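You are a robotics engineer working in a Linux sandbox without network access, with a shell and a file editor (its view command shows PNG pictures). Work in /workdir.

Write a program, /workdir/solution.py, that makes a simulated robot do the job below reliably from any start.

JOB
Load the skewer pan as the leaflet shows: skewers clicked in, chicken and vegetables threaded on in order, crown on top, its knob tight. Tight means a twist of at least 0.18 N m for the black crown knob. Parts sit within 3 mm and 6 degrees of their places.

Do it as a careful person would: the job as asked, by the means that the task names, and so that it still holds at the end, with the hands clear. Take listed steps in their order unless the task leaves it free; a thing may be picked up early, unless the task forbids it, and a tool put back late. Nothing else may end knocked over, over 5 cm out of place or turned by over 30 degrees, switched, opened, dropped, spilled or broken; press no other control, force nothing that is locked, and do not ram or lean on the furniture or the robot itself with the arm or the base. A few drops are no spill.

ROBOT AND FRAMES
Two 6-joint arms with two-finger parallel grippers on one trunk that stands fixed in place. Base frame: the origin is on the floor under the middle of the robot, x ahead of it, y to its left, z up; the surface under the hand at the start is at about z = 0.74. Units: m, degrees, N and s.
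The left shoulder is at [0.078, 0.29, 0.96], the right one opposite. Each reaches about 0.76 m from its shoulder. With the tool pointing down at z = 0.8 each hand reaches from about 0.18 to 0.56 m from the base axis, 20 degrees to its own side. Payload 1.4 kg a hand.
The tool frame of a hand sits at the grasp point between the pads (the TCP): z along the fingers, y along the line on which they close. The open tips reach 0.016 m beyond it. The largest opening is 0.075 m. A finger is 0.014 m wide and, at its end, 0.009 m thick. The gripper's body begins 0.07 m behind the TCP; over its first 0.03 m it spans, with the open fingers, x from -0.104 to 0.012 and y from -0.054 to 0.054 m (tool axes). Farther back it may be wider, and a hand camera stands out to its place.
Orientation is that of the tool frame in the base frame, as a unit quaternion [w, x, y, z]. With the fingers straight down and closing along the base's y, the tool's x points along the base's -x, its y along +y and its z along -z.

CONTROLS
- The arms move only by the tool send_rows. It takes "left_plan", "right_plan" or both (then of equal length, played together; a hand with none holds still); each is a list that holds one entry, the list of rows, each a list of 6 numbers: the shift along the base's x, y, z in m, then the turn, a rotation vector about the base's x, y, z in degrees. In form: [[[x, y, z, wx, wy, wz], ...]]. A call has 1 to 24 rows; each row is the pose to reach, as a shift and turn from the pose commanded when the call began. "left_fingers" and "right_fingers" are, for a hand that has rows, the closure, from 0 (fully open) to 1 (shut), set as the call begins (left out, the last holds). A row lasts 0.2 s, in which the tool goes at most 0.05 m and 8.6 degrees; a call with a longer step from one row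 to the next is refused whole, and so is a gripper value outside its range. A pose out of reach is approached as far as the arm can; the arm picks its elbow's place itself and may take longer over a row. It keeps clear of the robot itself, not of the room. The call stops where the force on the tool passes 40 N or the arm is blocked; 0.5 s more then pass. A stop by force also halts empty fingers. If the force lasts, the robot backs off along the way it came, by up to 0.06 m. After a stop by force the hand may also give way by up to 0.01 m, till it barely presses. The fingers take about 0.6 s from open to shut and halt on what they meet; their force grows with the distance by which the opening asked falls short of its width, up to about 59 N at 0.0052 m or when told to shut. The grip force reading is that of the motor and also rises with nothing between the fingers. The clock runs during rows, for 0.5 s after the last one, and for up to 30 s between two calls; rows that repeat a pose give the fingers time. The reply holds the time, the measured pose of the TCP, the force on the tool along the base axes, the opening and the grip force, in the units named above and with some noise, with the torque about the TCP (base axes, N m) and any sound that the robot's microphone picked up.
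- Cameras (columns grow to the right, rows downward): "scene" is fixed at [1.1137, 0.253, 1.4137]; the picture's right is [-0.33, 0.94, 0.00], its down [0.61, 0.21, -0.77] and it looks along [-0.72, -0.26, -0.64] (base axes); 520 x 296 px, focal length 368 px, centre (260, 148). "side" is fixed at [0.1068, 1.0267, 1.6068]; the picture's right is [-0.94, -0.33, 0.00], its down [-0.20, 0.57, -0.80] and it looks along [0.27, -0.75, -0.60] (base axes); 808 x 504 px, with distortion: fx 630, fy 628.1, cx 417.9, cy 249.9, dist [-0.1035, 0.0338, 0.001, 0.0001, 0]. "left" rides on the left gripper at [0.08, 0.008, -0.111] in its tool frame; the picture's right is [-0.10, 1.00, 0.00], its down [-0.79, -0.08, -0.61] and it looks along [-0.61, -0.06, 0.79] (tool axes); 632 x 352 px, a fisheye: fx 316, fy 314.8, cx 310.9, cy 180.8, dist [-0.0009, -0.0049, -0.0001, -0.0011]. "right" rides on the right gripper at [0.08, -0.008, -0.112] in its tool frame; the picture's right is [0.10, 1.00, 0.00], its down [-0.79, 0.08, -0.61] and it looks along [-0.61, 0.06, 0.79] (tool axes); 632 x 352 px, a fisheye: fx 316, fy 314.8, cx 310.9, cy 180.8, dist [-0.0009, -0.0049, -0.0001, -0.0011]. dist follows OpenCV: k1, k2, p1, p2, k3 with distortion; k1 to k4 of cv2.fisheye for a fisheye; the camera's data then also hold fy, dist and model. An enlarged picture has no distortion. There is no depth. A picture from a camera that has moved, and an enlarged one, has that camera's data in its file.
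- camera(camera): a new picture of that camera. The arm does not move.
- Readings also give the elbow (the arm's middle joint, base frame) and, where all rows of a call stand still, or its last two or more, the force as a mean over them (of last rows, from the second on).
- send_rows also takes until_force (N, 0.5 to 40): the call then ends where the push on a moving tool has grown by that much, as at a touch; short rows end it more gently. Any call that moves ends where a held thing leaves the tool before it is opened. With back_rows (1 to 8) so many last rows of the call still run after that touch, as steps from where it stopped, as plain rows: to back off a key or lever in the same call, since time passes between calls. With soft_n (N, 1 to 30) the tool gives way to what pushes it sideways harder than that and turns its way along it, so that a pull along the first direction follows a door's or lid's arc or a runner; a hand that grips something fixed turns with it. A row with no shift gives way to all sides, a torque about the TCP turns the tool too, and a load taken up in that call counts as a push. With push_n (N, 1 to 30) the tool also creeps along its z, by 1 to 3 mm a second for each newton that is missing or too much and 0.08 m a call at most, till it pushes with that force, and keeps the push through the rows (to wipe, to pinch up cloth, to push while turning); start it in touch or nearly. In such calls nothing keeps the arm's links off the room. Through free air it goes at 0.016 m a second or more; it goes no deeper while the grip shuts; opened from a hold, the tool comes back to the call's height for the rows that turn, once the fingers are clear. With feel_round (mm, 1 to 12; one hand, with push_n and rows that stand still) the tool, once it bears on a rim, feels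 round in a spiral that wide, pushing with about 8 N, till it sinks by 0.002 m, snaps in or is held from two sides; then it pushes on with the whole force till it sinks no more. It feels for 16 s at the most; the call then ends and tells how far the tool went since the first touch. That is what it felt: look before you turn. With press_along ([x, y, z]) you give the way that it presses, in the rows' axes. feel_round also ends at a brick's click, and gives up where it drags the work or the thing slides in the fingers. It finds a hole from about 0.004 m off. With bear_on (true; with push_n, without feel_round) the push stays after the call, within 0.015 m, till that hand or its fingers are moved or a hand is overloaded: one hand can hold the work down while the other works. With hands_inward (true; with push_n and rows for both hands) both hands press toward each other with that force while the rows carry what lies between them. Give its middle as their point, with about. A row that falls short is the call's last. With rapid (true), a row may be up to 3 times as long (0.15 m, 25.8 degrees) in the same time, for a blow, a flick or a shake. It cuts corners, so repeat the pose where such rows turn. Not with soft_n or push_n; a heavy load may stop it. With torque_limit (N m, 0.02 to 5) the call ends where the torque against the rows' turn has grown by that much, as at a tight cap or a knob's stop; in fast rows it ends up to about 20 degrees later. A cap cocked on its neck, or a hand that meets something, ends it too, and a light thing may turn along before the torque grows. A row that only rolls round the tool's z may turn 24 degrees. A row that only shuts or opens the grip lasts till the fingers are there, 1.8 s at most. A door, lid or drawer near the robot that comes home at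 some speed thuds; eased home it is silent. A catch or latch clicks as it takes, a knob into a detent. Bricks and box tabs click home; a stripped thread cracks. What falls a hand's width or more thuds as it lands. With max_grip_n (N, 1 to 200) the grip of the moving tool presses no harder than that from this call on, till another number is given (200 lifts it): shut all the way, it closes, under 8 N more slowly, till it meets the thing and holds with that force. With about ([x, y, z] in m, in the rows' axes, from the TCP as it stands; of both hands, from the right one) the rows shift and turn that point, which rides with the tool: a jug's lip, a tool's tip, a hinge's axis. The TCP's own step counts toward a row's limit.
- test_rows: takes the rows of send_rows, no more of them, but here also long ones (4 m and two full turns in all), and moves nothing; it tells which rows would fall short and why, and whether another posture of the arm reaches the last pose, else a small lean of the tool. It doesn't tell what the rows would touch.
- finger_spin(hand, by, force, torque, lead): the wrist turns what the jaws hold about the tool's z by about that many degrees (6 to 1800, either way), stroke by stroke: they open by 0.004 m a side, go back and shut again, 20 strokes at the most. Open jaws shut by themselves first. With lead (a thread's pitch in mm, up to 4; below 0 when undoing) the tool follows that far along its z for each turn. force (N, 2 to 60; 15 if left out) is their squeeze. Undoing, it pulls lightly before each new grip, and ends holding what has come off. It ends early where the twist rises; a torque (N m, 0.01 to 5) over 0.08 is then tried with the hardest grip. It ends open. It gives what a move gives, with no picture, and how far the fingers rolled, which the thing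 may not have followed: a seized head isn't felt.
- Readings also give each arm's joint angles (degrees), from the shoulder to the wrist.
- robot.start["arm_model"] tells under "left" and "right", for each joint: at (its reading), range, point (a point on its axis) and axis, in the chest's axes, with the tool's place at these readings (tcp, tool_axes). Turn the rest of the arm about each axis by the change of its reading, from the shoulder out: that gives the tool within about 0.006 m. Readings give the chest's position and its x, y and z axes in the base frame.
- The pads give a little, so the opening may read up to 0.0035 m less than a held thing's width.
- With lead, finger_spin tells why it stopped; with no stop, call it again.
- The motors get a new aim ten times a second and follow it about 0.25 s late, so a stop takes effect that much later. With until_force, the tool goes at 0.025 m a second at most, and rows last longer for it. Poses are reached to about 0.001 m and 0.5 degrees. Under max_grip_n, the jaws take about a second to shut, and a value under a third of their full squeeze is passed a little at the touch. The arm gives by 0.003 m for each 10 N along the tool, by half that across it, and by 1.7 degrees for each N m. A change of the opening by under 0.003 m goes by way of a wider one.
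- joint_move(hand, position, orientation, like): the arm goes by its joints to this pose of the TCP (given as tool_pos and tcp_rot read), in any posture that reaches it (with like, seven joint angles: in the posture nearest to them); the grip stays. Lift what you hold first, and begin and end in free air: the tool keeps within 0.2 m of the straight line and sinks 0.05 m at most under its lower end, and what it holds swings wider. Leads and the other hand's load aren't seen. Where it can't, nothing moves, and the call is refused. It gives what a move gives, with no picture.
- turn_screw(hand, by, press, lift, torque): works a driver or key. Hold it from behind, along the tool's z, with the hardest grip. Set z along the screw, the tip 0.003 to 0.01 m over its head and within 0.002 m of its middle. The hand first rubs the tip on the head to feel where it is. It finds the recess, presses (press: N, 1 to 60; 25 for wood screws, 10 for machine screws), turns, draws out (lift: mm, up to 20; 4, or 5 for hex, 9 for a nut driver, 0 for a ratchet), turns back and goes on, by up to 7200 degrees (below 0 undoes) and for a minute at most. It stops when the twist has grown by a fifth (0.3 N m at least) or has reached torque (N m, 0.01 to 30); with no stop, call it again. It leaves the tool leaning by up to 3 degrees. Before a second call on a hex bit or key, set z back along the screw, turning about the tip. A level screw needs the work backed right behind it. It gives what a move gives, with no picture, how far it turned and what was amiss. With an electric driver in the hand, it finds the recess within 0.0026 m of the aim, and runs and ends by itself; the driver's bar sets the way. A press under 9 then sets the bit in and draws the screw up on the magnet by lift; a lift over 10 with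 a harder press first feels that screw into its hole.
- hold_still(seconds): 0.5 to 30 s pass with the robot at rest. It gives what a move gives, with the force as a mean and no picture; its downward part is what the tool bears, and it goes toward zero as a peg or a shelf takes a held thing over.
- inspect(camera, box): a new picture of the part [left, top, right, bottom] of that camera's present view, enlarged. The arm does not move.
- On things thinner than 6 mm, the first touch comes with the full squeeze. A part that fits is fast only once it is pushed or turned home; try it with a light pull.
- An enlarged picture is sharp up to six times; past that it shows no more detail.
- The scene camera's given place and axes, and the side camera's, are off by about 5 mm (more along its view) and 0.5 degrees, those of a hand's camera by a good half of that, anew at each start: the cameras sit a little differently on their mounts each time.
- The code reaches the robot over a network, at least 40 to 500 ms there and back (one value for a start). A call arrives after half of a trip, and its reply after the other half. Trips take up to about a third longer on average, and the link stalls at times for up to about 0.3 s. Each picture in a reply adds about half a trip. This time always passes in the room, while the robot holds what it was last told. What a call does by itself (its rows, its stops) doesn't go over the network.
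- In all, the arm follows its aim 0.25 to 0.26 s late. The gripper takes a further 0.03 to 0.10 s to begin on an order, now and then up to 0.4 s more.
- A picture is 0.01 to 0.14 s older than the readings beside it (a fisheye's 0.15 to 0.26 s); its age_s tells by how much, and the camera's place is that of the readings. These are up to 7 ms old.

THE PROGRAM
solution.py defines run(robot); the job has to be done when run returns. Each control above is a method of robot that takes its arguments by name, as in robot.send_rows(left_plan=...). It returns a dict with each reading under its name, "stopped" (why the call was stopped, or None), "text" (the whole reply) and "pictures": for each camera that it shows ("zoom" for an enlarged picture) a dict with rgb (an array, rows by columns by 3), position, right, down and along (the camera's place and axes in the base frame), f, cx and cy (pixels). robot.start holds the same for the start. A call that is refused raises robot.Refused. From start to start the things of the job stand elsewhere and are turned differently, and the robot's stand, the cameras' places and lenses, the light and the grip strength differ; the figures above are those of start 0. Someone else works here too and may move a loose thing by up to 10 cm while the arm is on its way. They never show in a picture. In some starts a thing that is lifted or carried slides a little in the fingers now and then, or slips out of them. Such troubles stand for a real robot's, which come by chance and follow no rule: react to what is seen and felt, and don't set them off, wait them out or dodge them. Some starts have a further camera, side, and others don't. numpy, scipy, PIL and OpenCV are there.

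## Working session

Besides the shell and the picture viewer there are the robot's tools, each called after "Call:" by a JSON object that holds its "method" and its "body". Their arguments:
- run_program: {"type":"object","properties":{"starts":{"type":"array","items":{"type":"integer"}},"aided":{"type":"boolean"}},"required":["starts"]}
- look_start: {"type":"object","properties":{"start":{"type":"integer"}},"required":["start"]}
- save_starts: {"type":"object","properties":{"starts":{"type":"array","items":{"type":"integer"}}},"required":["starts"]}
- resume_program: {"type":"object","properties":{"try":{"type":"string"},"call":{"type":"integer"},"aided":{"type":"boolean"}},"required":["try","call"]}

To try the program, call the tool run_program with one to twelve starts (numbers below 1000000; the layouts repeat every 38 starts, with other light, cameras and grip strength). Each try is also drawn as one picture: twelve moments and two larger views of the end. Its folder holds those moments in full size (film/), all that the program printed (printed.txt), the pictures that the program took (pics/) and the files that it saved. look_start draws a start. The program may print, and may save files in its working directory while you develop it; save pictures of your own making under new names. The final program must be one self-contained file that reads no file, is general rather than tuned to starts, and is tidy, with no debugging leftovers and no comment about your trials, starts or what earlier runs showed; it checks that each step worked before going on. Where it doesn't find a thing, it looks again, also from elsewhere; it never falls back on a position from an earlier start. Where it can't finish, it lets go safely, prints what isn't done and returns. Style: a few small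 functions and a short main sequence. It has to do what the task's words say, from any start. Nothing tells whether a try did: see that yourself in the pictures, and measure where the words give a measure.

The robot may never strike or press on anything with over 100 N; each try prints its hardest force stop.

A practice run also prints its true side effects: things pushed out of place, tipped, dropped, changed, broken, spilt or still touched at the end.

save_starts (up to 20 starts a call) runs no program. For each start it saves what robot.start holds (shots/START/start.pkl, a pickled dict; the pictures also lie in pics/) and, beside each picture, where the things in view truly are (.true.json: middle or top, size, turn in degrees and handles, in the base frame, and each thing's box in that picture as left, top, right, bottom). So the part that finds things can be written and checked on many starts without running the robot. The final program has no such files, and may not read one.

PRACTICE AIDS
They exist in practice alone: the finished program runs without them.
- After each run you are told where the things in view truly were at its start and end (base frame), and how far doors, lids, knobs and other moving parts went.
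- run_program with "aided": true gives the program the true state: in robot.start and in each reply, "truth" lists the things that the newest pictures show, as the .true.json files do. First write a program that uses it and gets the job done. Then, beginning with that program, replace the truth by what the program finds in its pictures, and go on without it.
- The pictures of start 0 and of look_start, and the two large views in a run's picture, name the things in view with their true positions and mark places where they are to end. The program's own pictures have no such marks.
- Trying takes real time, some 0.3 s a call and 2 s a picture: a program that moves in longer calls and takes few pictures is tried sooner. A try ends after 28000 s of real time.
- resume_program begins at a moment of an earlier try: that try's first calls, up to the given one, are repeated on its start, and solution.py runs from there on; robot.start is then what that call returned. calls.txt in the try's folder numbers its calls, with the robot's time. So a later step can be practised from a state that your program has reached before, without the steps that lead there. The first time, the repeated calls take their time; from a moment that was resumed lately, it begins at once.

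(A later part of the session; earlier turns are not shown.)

```bash
cd /workdir; cat src/g_plan.py
```

```text
# ---------------------------------------------------------------- planning

EASY_REACH, PINCH = 0.51, 0.028
LEANS = (10, 15, 20, 5, 25, 0, 30, 35, -10, 40, 45, -20, -30, 50, -40)
# The edges of the box round the hand that the robot keeps away from its own body, in the tool frame.
GUARD = np.mgrid[0.021:1, -0.06:0.06:2j, -0.1:0.016:12j].reshape(3, -1).T


class Job:
    """The arms and what is known of the table."""

    def __init__(self, robot):
        self.right, self.left = Arm(robot, "right"), Arm(robot, "left")
        self.parts, self.stacks, self.mounted, self.surveys = [], [-1, -1, -1], [], 0
        self.current, self.sounds, self.places, self.botched = None, [[], [], []], [], []

    def attend(self, index):
        """Turn to a socket: what is heard from now on comes from its skewer."""
        self.current, self.right.heard = index, self.sounds[index]

    def clicked(self, index):
        return self.sounds[index][-1:] == ["snap"]

    def missing(self):
        """How many parts of each kind are still needed and not found."""
        needed = [layer[index] for index, count in enumerate(self.stacks) for layer in LAYERS[max(count, 0):]]
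        needed += ["skewer"] * self.stacks.count(-1) + [kind for kind in ("crown", "knob") if kind not in self.mounted]
        return Counter(needed) - Counter(part.kind for part in self.parts + [self.right.held] if part)

    def pan(self):
        return np.r_[self.right.state[15:17], TABLE], spin(self.right.state[17])

    def pan_shape(self, eye):
        return pan_shape(eye, self.stacks, "crown" in self.mounted)

    def socket(self, index):
        pos, rot = self.pan()
        return pos + rot @ SOCKETS[index] + UP * SOCKET_TOP

    def next_seat(self, index):
        return self.socket(index) + UP * (COLLAR + PIECE * self.stacks[index])

    def loose(self, *kinds):
        return [part for part in self.parts if part.kind in kinds]

    def on_table(self, points):
        """Which of the points lie between places where parts have been seen."""
        return Delaunay(self.places).find_simplex(points[..., :2]) >= 0

    def off_board(self, points):
        """How far the points are outside the board's edge."""
        for board in self.loose("board"):
            beyond = np.abs((points - board.pos) @ board.rot)[..., :2] - BOARD[:2]
            return length(np.maximum(beyond, 0)) + np.minimum(beyond.max(-1), 0)
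        return np.ones(points.shape[:-1])

    def columns(self, without=None):
        """Rows of x, y, top and radius: upright cylinders that enclose everything but the one part or stack."""
        pos, rot = self.pan()
        columns = [(pos + rot @ [reach, 0, RIM], radius) for reach, radius in PAN_DISCS]
        columns += [(pos + UP * STUD_TOP, 0.006)] + [(arm.base + UP * 1.05, 0.06) for arm in (self.left, self.right)]
        for index, count in enumerate(self.stacks):
            columns += [(self.socket(index) + UP * SKEWER * (count >= 0), 0.006), (self.socket(index), 0.011)]
            if count > 0 and index != without:
                columns.append((self.socket(index) + UP * (COLLAR + PIECE * count), 0.025))
        columns += [column for part in self.parts if part is not without for column in part.columns()]
        return np.array([[*top, radius] for top, radius in columns])


@lru_cache
def hand_points(gap):
    """Points on the fingers, the body, the motor and the camera, in the tool frame."""
    points = []
    for z in np.linspace(-0.06, 0.016, 9):
        width = np.interp(z, [-0.052, -0.04, -0.02, 0, 0.016], [0.1, 0.07, 0.04, 0.02, 0.007])
        for y in gap / 2, gap / 2 + np.interp(z, [-0.06, 0, 0.016], [0.026, 0.011, 0.007]):
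            points += [(x, side * y, z) for x in np.linspace(-width, 0.007, int(width / 0.009) + 2) for side in (-1, 1)]
    body = np.mgrid[-0.104:0.01:15j, -0.042:0.042:11j, -0.087:-0.067:2j].reshape(3, -1).T
    motor = [ring(np.array([-0.044, 0, z]), 0.032, 12)[:, 0] for z in (-0.11, -0.14, -0.17)]
    stalk = line([-0.01, 0, -0.114], [0.08, 0, -0.114], 11)[:, 0]
    camera = np.mgrid[0.074:0.104:4j, -0.022:0.022:6j, -0.138:-0.106:2j].reshape(3, -1).T
    return np.vstack([points, body, *motor, stalk, camera])


def clearance(pos, rot, gap, columns, sight=None):
    """How far the hand stays from the cylinders, from the robot's beam and, but for the fingertips, from the table.

    With sight, a point, the cylinders must also keep clear of the camera's view of it.
    """
    local = hand_points(gap)
    points = local @ rot.T + pos
    x, _, z = np.vstack([points, GUARD @ rot.T + pos]).T
    beam = np.hypot(np.maximum(x - BEAM[0], 0), np.maximum(np.maximum(BEAM[1] - z, z - BEAM[2]), 0)).min()
    room = min(np.interp(beam, [0.014, 0.024, 0.04], [0, 0.003, 0.015]), points[local[:, 2] < -0.03, 2].min() - TABLE - 0.008)
    if sight is not None:
        lens = pos + rot @ [0.08, 0, -0.112]
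        points = np.vstack([points, np.linspace(lens, sight + 0.04 * unit(lens - sight), 20) + UP * 0.01])
    near = columns[length(columns[:, :2] - pos[:2]) < 0.19 + columns[:, 3]].T[..., None]
    x, y, z = points.T
    return np.maximum(np.hypot(x - near[0], y - near[1]) - near[3], z - near[2]).min(initial=room)


def grasp_point(part, rot):
    """Where the TCP takes hold of a part; of a skewer so far down that the camera still sees its foot."""
    depth = np.interp(lean_of(rot), [20, 30, 40], [0.053, 0.06, 0.075])
    height = {"skewer": SKEWER - depth, "crown": 0.016, "knob": 0.0185}.get(part.kind, PIECE / 2)
    return part.pos + part.rot[:, 2] * height - PADS * rot[:, 2]


def opening_for(part):
    return min(2 * part.size()[0] + 0.024, OPENING)


def approach(arm, part, rot):
    """The poses on the way to a part: to look at it, above it, and at it."""
    grasp, top = grasp_point(part, rot), part.middle()[2] + part.extent()
    above = grasp + way_out(rot) * (top + 0.035 - grasp[2])
    return [viewpoint(arm, part.pos + UP * 0.02, rot, top + 0.06, 18), (above, rot), (grasp, rot)]


def taking(job, arm, part):
    """A leg is a function that gives for an attitude the poses to reach and the room that they leave.

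    This one takes a part: squarely, with no finger on the board's edge, and not in a way that has failed before.
    """
    def leg(rot):
        poses, gap = approach(arm, part, rot), opening_for(part)
        rooms = [np.interp(abs(rot[:, 1] @ part.rot[:, 2]), [0.13, 0.25, 0.45], [0.015, 0.004, 0])]
        rooms += [0.002 for axes in botched if np.trace(axes.T @ rot) > 2.85]
        if job.off_board(part.pos) > 0.015:
            tips = poses[2][0] + np.array([[0, gap / 2 + 0.005, 0.012], [0, -gap / 2 - 0.005, 0.012]]) @ rot.T
            rooms.append(max(job.off_board(tips).min() - 0.004, 0.004))
        return poses, min(rooms + [clearance(*pose, gap, columns) for pose in poses[::2] if min(rooms) > 0])

    columns = job.columns(without=part)
    botched = [rot for pos, rot in job.botched if length((pos - part.pos) * FLAT) < 0.025]
    return leg


def putting(job, part, seat, top, without=None):
    """The leg that brings a part down on a seat, with the TCP coming from the height top, and the seat in view."""
    def leg(rot):
        pos = grasp_point(Part(part.kind, seat), rot)
        poses = [(at_height(pos, top), rot), (pos, rot)]
        poses += [swung(seat, *pose, angle) for pose in poses for angle in (-30, 35) if part.kind == "knob"]
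        room = clearance(pos, rot, opening_for(part) - 0.004, columns, seat)
        steepness = np.interp(lean_of(rot), [-20, -5, 30, 45], [0.006, 0.015, 0.015, 0.005])
        return poses, min(room, steepness)

    columns = job.columns(without)
    return leg


def clutching(job, hold, side=0.0, shift=ORIGIN, twist=0.0):
    """The leg that grips the pan or a skewer in it, so far to the side of hold, and then moves the pan."""
    def leg(rot):
        point = hold + side * rot[:, 1]
        pos, others = point - PADS * rot[:, 2], columns[length(columns[:, :2] - point[:2]) > columns[:, 3]]
        last = swung(middle + shift, pos + shift, rot, twist)
        room = min(clearance(pos, rot, PINCH, others), clearance(*last, PINCH, loose))
        return [(pos, rot), (pos + UP * 0.06, rot), last, (last[0] + UP * 0.04, last[1])], room

    middle, columns = job.pan()[0], job.columns()
    loose = columns[length(columns[:, :2] - middle[:2]) > 0.101]
    return leg


def best_heading(arm, point, lean, leg):
    """Of the attitudes with this lean, the one in which a leg is roomiest and well within reach; and its rating."""
    rated, best = [], (0.0, None)
    for swerve in np.arange(-105, 120, 15) - bearing(point - arm.base) % 15:
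        rot = attitude(bearing(point - arm.base) + swerve, lean)
        poses, room = leg(rot)
        rated.append((min(room, 0.015) * (1 - 0.002 * abs(swerve)), swerve, rot, poses))
    for rating, _, rot, poses in sorted(rated, reverse=True):
        if rating > best[0]:
            postures = list(takewhile(lambda q: q is not None, (arm.solve(*pose, arm.middle) for pose in poses)))
            rating *= len(postures) == len(poses) and np.interp(min(q[2] for q in postures), [34, 54], [0.2, 1])
            best = (rating, rot) if rating > best[0] else best
    return best


def plan(arm, *stages, leans=LEANS):
    """The rating and the first attitude of the best way through stages, each a point and a leg.

    All stages lean alike, so that a part stays level. The attitude is None if there is no way.
    """
    best = 0.0005, None
    for lean in leans:
        found = []
        for point, leg in stages:
            if best[0] < 0.011 and all(rating > 1.15 * best[0] for rating, _ in found):
                found.append(best_heading(arm, point, lean, leg))
        if found and (rating := min(rating for rating, _ in found)) > 1.15 * best[0]:
            best = rating, found[0][1]
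    return best


def room_at(points, columns):
    """How far each point is from the nearest cylinder, seen from above."""
    return (length(points[..., None, :2] - columns[:, :2]) - columns[:, 3]).min(-1, initial=1.0)


def free_spots(job, part, goal, avoid=np.zeros((0, 4))):
    """Some places near a goal where the part can be laid flat."""
    grid = np.mgrid[BEAM[0] + 0.08:0.7:0.01, -0.5:0.5:0.01, TABLE:1].reshape(3, -1).T
    radius = 0.07 if part.kind == "crown" else 0.025
    room = room_at(grid, np.vstack([job.columns(part), avoid])) - radius
    usable, spots = (room > 0.02) & (np.abs(job.off_board(grid)) > radius + 0.012) & job.on_table(grid), []
    for spot in grid[usable][np.argsort((length(grid - goal) - 2 * np.minimum(room, 0.05))[usable])]:
        if len(spots) < 8 and all(length(spot - other) > 0.04 for other in spots):
            spots.append(spot + UP * BOARD[2] * (job.off_board(spot) < 0))
    return spots


def pan_track(job, shift, twist):
    """Cylinders that cover the ground which the pan and its handle sweep, in the order of the move."""
    pos, rot = job.pan()
    return np.array([[*(pos + shift * share + spin(twist * share) @ rot[:, 0] * reach), radius]
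                     for share in np.linspace(0.2, 1, 7) for reach, radius in PAN_DISCS])


def remoteness(job, shift, twist):
    """How far beyond easy reach the pan would be after a move; a socket behind the post makes it worse."""
    out = (job.pan()[0] + shift - job.right.base) * FLAT
    aside = (job.right.state[17] + twist + bearing(SOCKETS[0]) - bearing(out) + 60) % 120 - 60
    return max(length(out) + 0.07 * (1 - abs(aside) / 60) - EASY_REACH, 0)


def pan_move(job):
    """The best shift and twist that bring the pan within easy reach, and the small parts that lie in its way."""
    pos, small = job.pan()[0], job.loose("knob", *FOOD)
    fixed = np.array([[*top, radius] for part in job.loose("block", "crown") for top, radius in part.columns()]).reshape(-1, 4)
    options = [(remoteness(job, ORIGIN, 0) - 0.015, 0, ORIGIN, 0, [])]
    ways = towards(bearing(job.right.base - pos) + np.arange(-75, 76, 7.5))
    shifts = (np.arange(0, 0.22, 0.01)[:, None, None] * ways).reshape(-1, 3)
    for shift, twist in product(shifts[job.on_table(pos + shifts + 0.05 * unit(shifts))], range(-45, 46, 15)):
        cost = remoteness(job, shift, twist) + 0.05 * length(shift) + 0.015 * (twist != 0) + 0.0002 * abs(twist)
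        if cost < min(options)[0]:
            track = pan_track(job, shift, twist)
            if (np.minimum(room_at(track, fixed), job.off_board(track[:, :3])) - track[:, 3]).min() > 0.008:
                blockers = [part for part in small
                            if min(room_at(part.pos, track), room_at(part.pos, track[-4:]) - 0.015) < part.size()[0] + 0.012]
                options.append((cost + 0.012 * len(blockers), len(options), shift, twist, blockers))
    return min(options)[2:]
```

```bash
cd /workdir; cat src/h_move.py src/i_survey.py
```

```text
# ---------------------------------------------------------------- handling

HANDOVER = np.array([0.33, 0.02, TABLE])
SQUEEZE = {"skewer": 200, "knob": 30}


def raised(arm, pos, rot, height):
    """Joint angles high above a pose, clear of the robot and leaning more if the reach requires it."""
    out = (pos - arm.base) * FLAT
    pos = at_height(arm.base + unit(out) * max(length(out), 0.25), max(height, pos[2]))
    for more in range(0, 70, 4):
        lean = turn(np.cross(unit(out), UP) * np.radians(more))
        q = arm.solve(pos - unit(out) * 0.0004 * more, lean @ rot, arm.middle, margin=3.0)
        if q is not None:
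            return q
    raise Trouble("the %s arm does not reach over %s" % (arm.side, np.round(pos, 2)))


def travel(arm, pos, rot):
    """Go to a pose over the top of everything on the table."""
    height = 1.0 if arm.held and arm.held.kind == "skewer" else 0.97
    end = arm.solve(pos, rot, arm.middle, margin=0.0)
    if end is None:
        raise Trouble("the %s arm does not reach %s" % (arm.side, np.round(pos, 2)))
    arm.swing(raised(arm, *arm.pose(), height), raised(arm, pos, rot, height), end)


def park(arm):
    outward = np.sign(arm.base[1]) * (50 if arm.side == "left" else 20)
    pos = arm.base + 0.28 * towards(outward) + UP
    if length(arm.pose()[0] - pos) > 0.03:
        travel(arm, pos, attitude(outward, 0))


def carry(job, arm, pos, rot):
    """Bring the held part to a pose, low over the table for as far as that way is clear."""
    (start, axes), path, radius = arm.pose(), [arm.links()], max(radius for _, radius in arm.held.columns())
    foot = start + axes @ arm.held.middle() - UP * arm.held.extent(axes)
    way, swing, lift = (pos - start) * FLAT, turn_of(rot @ axes.T), UP * (TABLE + 0.055 - foot[2])
    columns = job.columns() + [0, 0, 0, 0.02]
    count = int(max(length(way) / 0.035, np.degrees(length(swing)) / 6.5)) + 1
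    for share in np.arange(1, count + 1) / count if abs(lift[2]) < 0.03 and arm.held.kind != "skewer" else []:
        pose = start + way * share + lift, turn(swing * share) @ axes
        room = room_at(foot + way * share, columns[columns[:, 2] > TABLE + 0.043]) - radius
        if min(room, clearance(*pose, arm.gap, columns)) < 0.01 or (q := arm.solve(*pose, path[-1])) is None:
            break
        path.append(q)
    if len(path) > 1:
        arm.follow(eased(path))
    if len(path) > count:
        arm.go(pos, rot)
    else:
        travel(arm, pos, rot)


def grasp(job, arm, part, rot):
    """Look at a part, bring the fingers round it and close them; a way that fails is kept in mind."""
    def miss(shift, tilt, least=0.35):
        """See the part anew, unless the beam hides it; how far the hand is from where it should take it."""
        view = arm.look(part.pos + UP * 0.018, 0.07 if part.kind == "crown" else 0.045 + shift)
        hidden = lean_of(rot) < 0 and not view.shows(part.pos + UP * 0.018)
        if not hidden and not (measure(view, part, shift, tilt) and part.support > least):
            raise Trouble("the %s is not where it was" % part.kind)
        trace_arm(arm, "grasp", grasp_point(part, rot), rot)
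        return arm.pose()[0] - grasp_point(part, rot)

    park(job.left if arm is job.right else job.right)
    arm.opening = opening_for(part)
    job.botched.append((part.pos, rot))
    travel(arm, *approach(arm, part, rot)[0])
    miss(0.007, 6 if part.kind in FOOD else 2, 0.45)
    arm.go(*approach(arm, part, rot)[1])
    for _ in range(3):
        arm.lower(grasp_point(part, rot) + way_out(rot) * 0.01, rot)
        left = miss(0.003, 2)
        if length(left - way_out(rot) * left[2]) < 0.0025:
            break
    for deeper in 0.001, 0.005:
        arm.go(grasp_point(part, rot) - way_out(rot) * deeper, rot, step=0.005, free=False)
        if (left := miss(0.002, 2))[2] < 0.003:
            break
    if length(left) > 0.009:
        raise Trouble("the fingers do not get round the %s" % part.kind)
    arm.grip(0, max_grip_n=SQUEEZE.get(part.kind, 45))
    if not grips(arm, part):
        arm.grip(opening_for(part))
        raise Trouble("the fingers have missed the %s" % part.kind)
    pos, axes = arm.pose()
    aside = (grasp_point(part, axes) - pos) @ axes * [0, 1, 0]
    arm.held = Part(part.kind, (part.pos - pos) @ axes - aside, axes.T @ part.rot)
    arm.held.support = 0.7


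def take(job, arm, part, rot):
    """Grasp a part, lift it and make sure that it has come along."""
    grasp(job, arm, part, rot)
    job.parts.remove(part)
    arm.go(arm.pose()[0] + (UP if part.kind == "skewer" else way_out(rot)) * 0.035, rot, step=0.012)
    trace_arm(arm, "lifted")
    if not grips(arm, part):
        raise Trouble("the %s has not come along" % part.kind)
    job.botched.pop()


def grips(arm, part):
    """Whether the opening is that of fingers which hold the part."""
    return max(2 * part.size()[0] - 0.009, 0.002) < arm.gap < 2 * part.size()[0] + 0.006


def holding(arm, pos, rot):
    """The pose of the tool that gives the held part this position with the tool turned so."""
    return pos - rot @ arm.held.pos, rot


def upright(job, arm, rot):
    """The nearest attitude in which the held part stands upright, the crown with its eyelets over the skewers."""
    axis = rot @ arm.held.rot[:, 2]
    rot = turn(unit(np.cross(axis, UP)) * np.arccos(min(axis[2], 1))) @ rot
    twist = bearing(job.pan()[1][:, 0]) - bearing(rot @ arm.held.rot[:, 0])
    return spin((twist + 60) % 120 - 60) @ rot if arm.held.kind == "crown" else rot


def offset(arm, seat):
    pos, rot = arm.pose()
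    return pos + rot @ arm.held.pos - seat


def check(job, arm, close=True):
    """See the held part and the pan in one picture; tells whether the pan was seen."""
    view = arm.look(offset(arm, -UP * 0.005), 0.07 if arm.held.kind == "crown" else 0.05) if close else arm.look()
    measure_held(arm, view)
    return sight_pan(job, arm, view, 0.0003 if close else 0.002)


def line_up(job, spot, rot, tolerance):
    """Bring the held part to hover just over spot(); returns the attitude in which it is upright there."""
    arm = job.right
    for height in [0.014] + [0.008] * 5:
        if length(turn_of(upright(job, arm, rot) @ rot.T)) > np.radians(15):
            raise Trouble("the %s has turned in the fingers" % arm.held.kind)
        rot = upright(job, arm, rot)
        arm.lower(*holding(arm, spot() + UP * height, rot))
        if not check(job, arm) and not check(job, arm, close=False):
            raise Trouble("the pan is not where it was")
        trace_hold(arm, spot())
        if height < 0.01 and length(offset(arm, spot()) * FLAT) < tolerance:
            break
    return rot


def slip_on(job, seat, rot, entry, depth, tolerance, home=lambda rot: True):
    """Line the held part up over seat() and lower it; it meets its counterpart at entry, and is in after depth.

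    home(rot) then makes it fast and tells whether that worked. Returns the attitude of the tool.
    """
    arm = job.right
    carry(job, arm, *holding(arm, seat() + UP * (entry + 0.034), rot))
    if not check(job, arm, close=False):
        raise Trouble("the pan is not where it was")
    for aside in np.outer([0, 1, -1, 0, 2, -2], unit(rot[:, 0] * FLAT) * tolerance):
        rot = line_up(job, lambda: seat() + aside + UP * entry, rot, tolerance)
        arm.go(*holding(arm, seat() + aside + UP * (entry - depth - 0.004), rot), step=0.0042, free=False)
        check(job, arm)
        trace_hold(arm, seat() + UP * entry)
        if offset(arm, seat())[2] < entry - depth / 2 and length(offset(arm, seat()) * FLAT) < 0.0035 and home(rot):
            return rot
        arm.go(arm.pose()[0] + UP * (entry + 0.015 - offset(arm, seat())[2]), rot, step=0.008, free=False)
    raise Trouble("the %s does not go on" % arm.held.kind)


def press(arm, pos, rot, force):
    arm.follow(arm.straight(pos, rot)[-1:] * 2, push=force, free=False)


def clutch(job, *legs):
    """Take hold of the pan or of a skewer in it by the best of these legs, whose first pose is the hold.

    Returns the attitude of the tool, or None if there is no way.
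    """
    arm, middle = job.right, job.pan()[0]
    _, rot, leg = max(((*plan(arm, (middle, leg)), leg) for leg in legs), key=lambda option: option[0])
    if rot is not None:
        trace_plan("clutch %.1f" % (_ * 1000), [rot])
        park(job.left)
        arm.opening, pos = PINCH, leg(rot)[0][0][0]
        travel(arm, pos + UP * 0.06, rot)
        if not sight_pan(job, arm, arm.look(), 0.002):
            raise Trouble("the pan is not where it was")
        pos = pos + job.pan()[0] - middle
        arm.go(pos + UP * 0.03, rot)
        arm.go(pos, rot, step=0.006, free=False)
        trace_arm(arm, "clutch", pos, rot)
        if length(arm.pose()[0] - pos) > 0.008:
            raise Trouble("the fingers are in the way of something")
        arm.grip(0, max_grip_n=200)
    return rot


def let_go(arm):
    """Ease off and open the fingers where they are."""
    arm.follow([arm.links()], free=False)
    arm.grip(min(arm.gap + 0.022, OPENING))
    arm.held = None


def rise(arm, height):
    """Go straight up, as far towards that height as the arm reaches."""
    pos, rot = arm.pose()
    for z in np.arange(height, pos[2], -0.01):
        if arm.solve(at_height(pos, z), rot, margin=0.0) is not None:
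            return arm.go(at_height(pos, z), rot, step=0.025)


def set_down(job, arm, spot, rot):
    """Put the held part down on a spot; if it is tilted, it tips flat as the fingers open."""
    held = arm.held
    pos = spot + UP * held.extent(rot) - rot @ held.middle()
    carry(job, arm, pos + UP * 0.04, rot)
    arm.lower(pos + way_out(rot) * 0.01, rot)
    arm.go(pos - UP * 0.002, rot, step=0.005, free=False)
    part = Part(held.kind, at_height(offset(arm, ORIGIN), spot[2]), spin(bearing(arm.pose()[1] @ held.rot[:, 0])))
    let_go(arm)
    job.parts.append(part)
    rise(arm, TABLE + 0.08)


def put_aside(job, arm, spots=()):
    """Lay the held part flat on one of these spots, or else on any free one."""
    spots = list(spots) + free_spots(job, arm.held, HANDOVER) + free_spots(job, arm.held, arm.pose()[0] * FLAT)
    for spot, tilt in product(spots, (7, 20, 38)):
        leans = [lean for lean in LEANS if arm.held.tilt(attitude(0, lean)) < tilt]
        _, rot = plan(arm, (spot, putting(job, arm.held, spot, TABLE + 0.08)), leans=leans)
        if rot is not None:
            trace_plan("put " + str(spot * 1000), [rot])
            return set_down(job, arm, spot, rot)
    raise Trouble("there is no room to put the %s down" % arm.held.kind)


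def shift_part(job, parts, spots):
    """Carry whichever of the parts either hand takes best to one of spots(part); tells whether that could be done."""
    options = [(*plan(arm, (part.pos, taking(job, arm, part))), arm, part) for part in parts for arm in (job.left, job.right)]
    for _, rot, arm, part in sorted(options, key=lambda option: -option[0]):
        if rot is not None and (goals := spots(part)):
            trace_plan("pass " + arm.side, [rot])
            take(job, arm, part, rot)
            put_aside(job, arm, goals)
            return True
    return False


# ---------------------------------------------------------------- surveying

# Places of the left hand (x, y), its heading and its lean; the right hand's are mirrored.
OVERLOOKS = [(0.48, 0.28, -110, -25), (0.42, 0.08, -110, -20), (0.32, 0.2, -100, -25), (0.36, 0.42, -90, -25),
             (0.48, 0.12, 90, -25)]


def overlooks(job, arm):
    """Take the camera over its half of the table, from other places in each survey, and yield the views."""
    side = np.sign(arm.base[1])
    for x, y, heading, lean in OVERLOOKS:
        pos = np.array([x, side * y, 1.05]) + 0.05 * min(job.surveys, 1) * towards(110.0 * job.surveys)
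        arm.swing(raised(arm, *arm.pose(), 1.0), raised(arm, pos, attitude(side * heading, lean), 1.05))
        yield overview(arm)


def overview(arm):
    view = arm.look()
    if arm.held:
        hide_held(arm, view)
    return view


def calibrate(job, arm):
    """Learn from several views of the pan where the hand and its camera truly are; returns the views that show it."""
    arm.cov[:15, :15] += 0.2 * arm.first_cov[:15, :15]
    middle, views = np.r_[arm.state[15:17], TABLE], []
    for swerve, lean, height in (0, 10, 1.02), (-45, 0, 1.0), (-15, 30, 1.02), (45, 0, 1.0), (15, 20, 1.08), (0, 15, 1.0):
        poses = (viewpoint(arm, middle + UP * 0.03, attitude(bearing(middle - arm.base) + swerve, lean + more), height)
                 for more in range(0, 50, 5))
        postures = (arm.solve(pos, rot, arm.middle) for pos, rot in poses if length((pos - arm.base) * FLAT) > 0.2)
        q = next((q for q in postures if q is not None), None)
        if q is not None:
            arm.swing(raised(arm, *arm.pose(), 0.99), q)
            view = overview(arm)
            if arm is job.right and not views and (found := spot_pan(job, view, middle)):
                arm.expect_pan(*found, 0.04)
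            if (arm is job.left or views or found) and sight_pan(job, arm, view):
                views.append(view)
    arm.calibrated |= len(views) > 2
    return views


def find_pan(job):
    """Search for the pan, calibrate the right arm by it and tell by the handle which socket is which."""
    park(job.left)
    arm = job.right
    views = calibrate(job, arm) if arm.calibrated else []
    if len(views) < 3 and (found := next(filter(None, (spot_pan(job, view) for view in overlooks(job, arm))), None)):
        arm.expect_pan(*found, 0.04)
        views = calibrate(job, arm)
    if len(views) < 3:
        raise Trouble("the pan is not found")
    pos, rot = job.pan()
    votes = [sum(locate(view, handle_shape, pos, rot @ spin(third), [0.002] * 3 + [0.1, 0.1, 1])[2] for view in views)
             for third in (0, 120, 240)]
    trace_arm(job.right, "votes %s" % np.round(votes, 1))
    arm.state[17] += 120 * np.argmax(np.add(votes, [max(job.stacks) >= 0, 0, 0]))


def scan(job, arm):
    """Look over one half of the table for loose parts."""
    park(job.left if arm is job.right else job.right)
    if not arm.calibrated:
        arm.expect_pan(*job.pan(), 0.002)
        travel(arm, arm.base + [0.25, -0.15, 1.04], attitude(-35, 10))
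        calibrate(job, arm)
    for view in overlooks(job, arm):
        for index, count in enumerate(job.stacks):
            if count > 0:
                view.hide(np.vstack([ring(job.socket(index) + UP * z, 0.028, 12)[:, 0] for z in (0, 0.005 + PIECE * count)]))
        if min(job.stacks) < len(LAYERS):
            spot_food(job, arm, view)
        for kind in HARDWARE:
            if kind not in job.mounted:
                spot_hardware(job, arm, view, kind)
        spot_skewers(job, arm, view)


def piece_seated(job, index):
    """Whether the next piece of a skewer is seen in its place."""
    piece, seat = Part(LAYERS[job.stacks[index]][index], job.next_seat(index)), job.next_seat(index)
    view = job.right.look(seat + UP * 0.015, 0.045)
    seen = measure(view, piece, 0.002, 2) and piece.support > 0.45 and length(piece.pos - seat) < 0.005
    trace_arm(job.right, "seated %s %.2f %s" % (seen, piece.support, (piece.pos - seat) * 1000))
    return seen


def visit(job, point):
    """Take the right hand's camera to several views of a point in the pan, pausing at each."""
    arm = job.right
    for swerve in 0, -40, 40:
        poses = (viewpoint(arm, point, attitude(bearing(point - arm.base) + swerve, lean), 0.95) for lean in range(0, 50, 5))
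        for pose in islice((pose for pose in poses if arm.solve(*pose, arm.middle) is not None), 1):
            travel(arm, *pose)
            if sight_pan(job, arm, arm.look(), 0.001):
                yield


def review(job, index):
    """See what has come of the unfinished work at a socket."""
    if job.stacks[index] > 0 or job.stacks[index] == 0 and job.clicked(index):
        job.stacks[index] += job.stacks[index] < len(LAYERS) and any(
            piece_seated(job, index) for _ in visit(job, job.next_seat(index)))
    elif any(skewer_at(job.right, job.socket(index)) for _ in visit(job, job.socket(index))):
        job.stacks[index] = 0
    else:
        job.stacks[index], job.sounds[index][:] = -1, []


def survey(job):
    """Find the pan, free the hands and find all the loose parts anew."""
    find_pan(job)
    if job.right.held and job.right.held.kind == "skewer":
        return
    if job.current is not None and not job.right.held:
        review(job, job.current)
    job.current = None
    for arm in job.right, job.left:
        if arm.held:
            put_aside(job, arm)
    job.parts = job.loose("board")
    for count, arm in enumerate([job.right, job.left] * 2):
        if job.missing() or count == 1 and min(job.stacks) < len(LAYERS):
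            job.surveys += count == 2
            scan(job, arm)
    job.places += [job.pan()[0][:2]] + [part.pos[:2] for part in job.parts]
    trace_parts(job)
```

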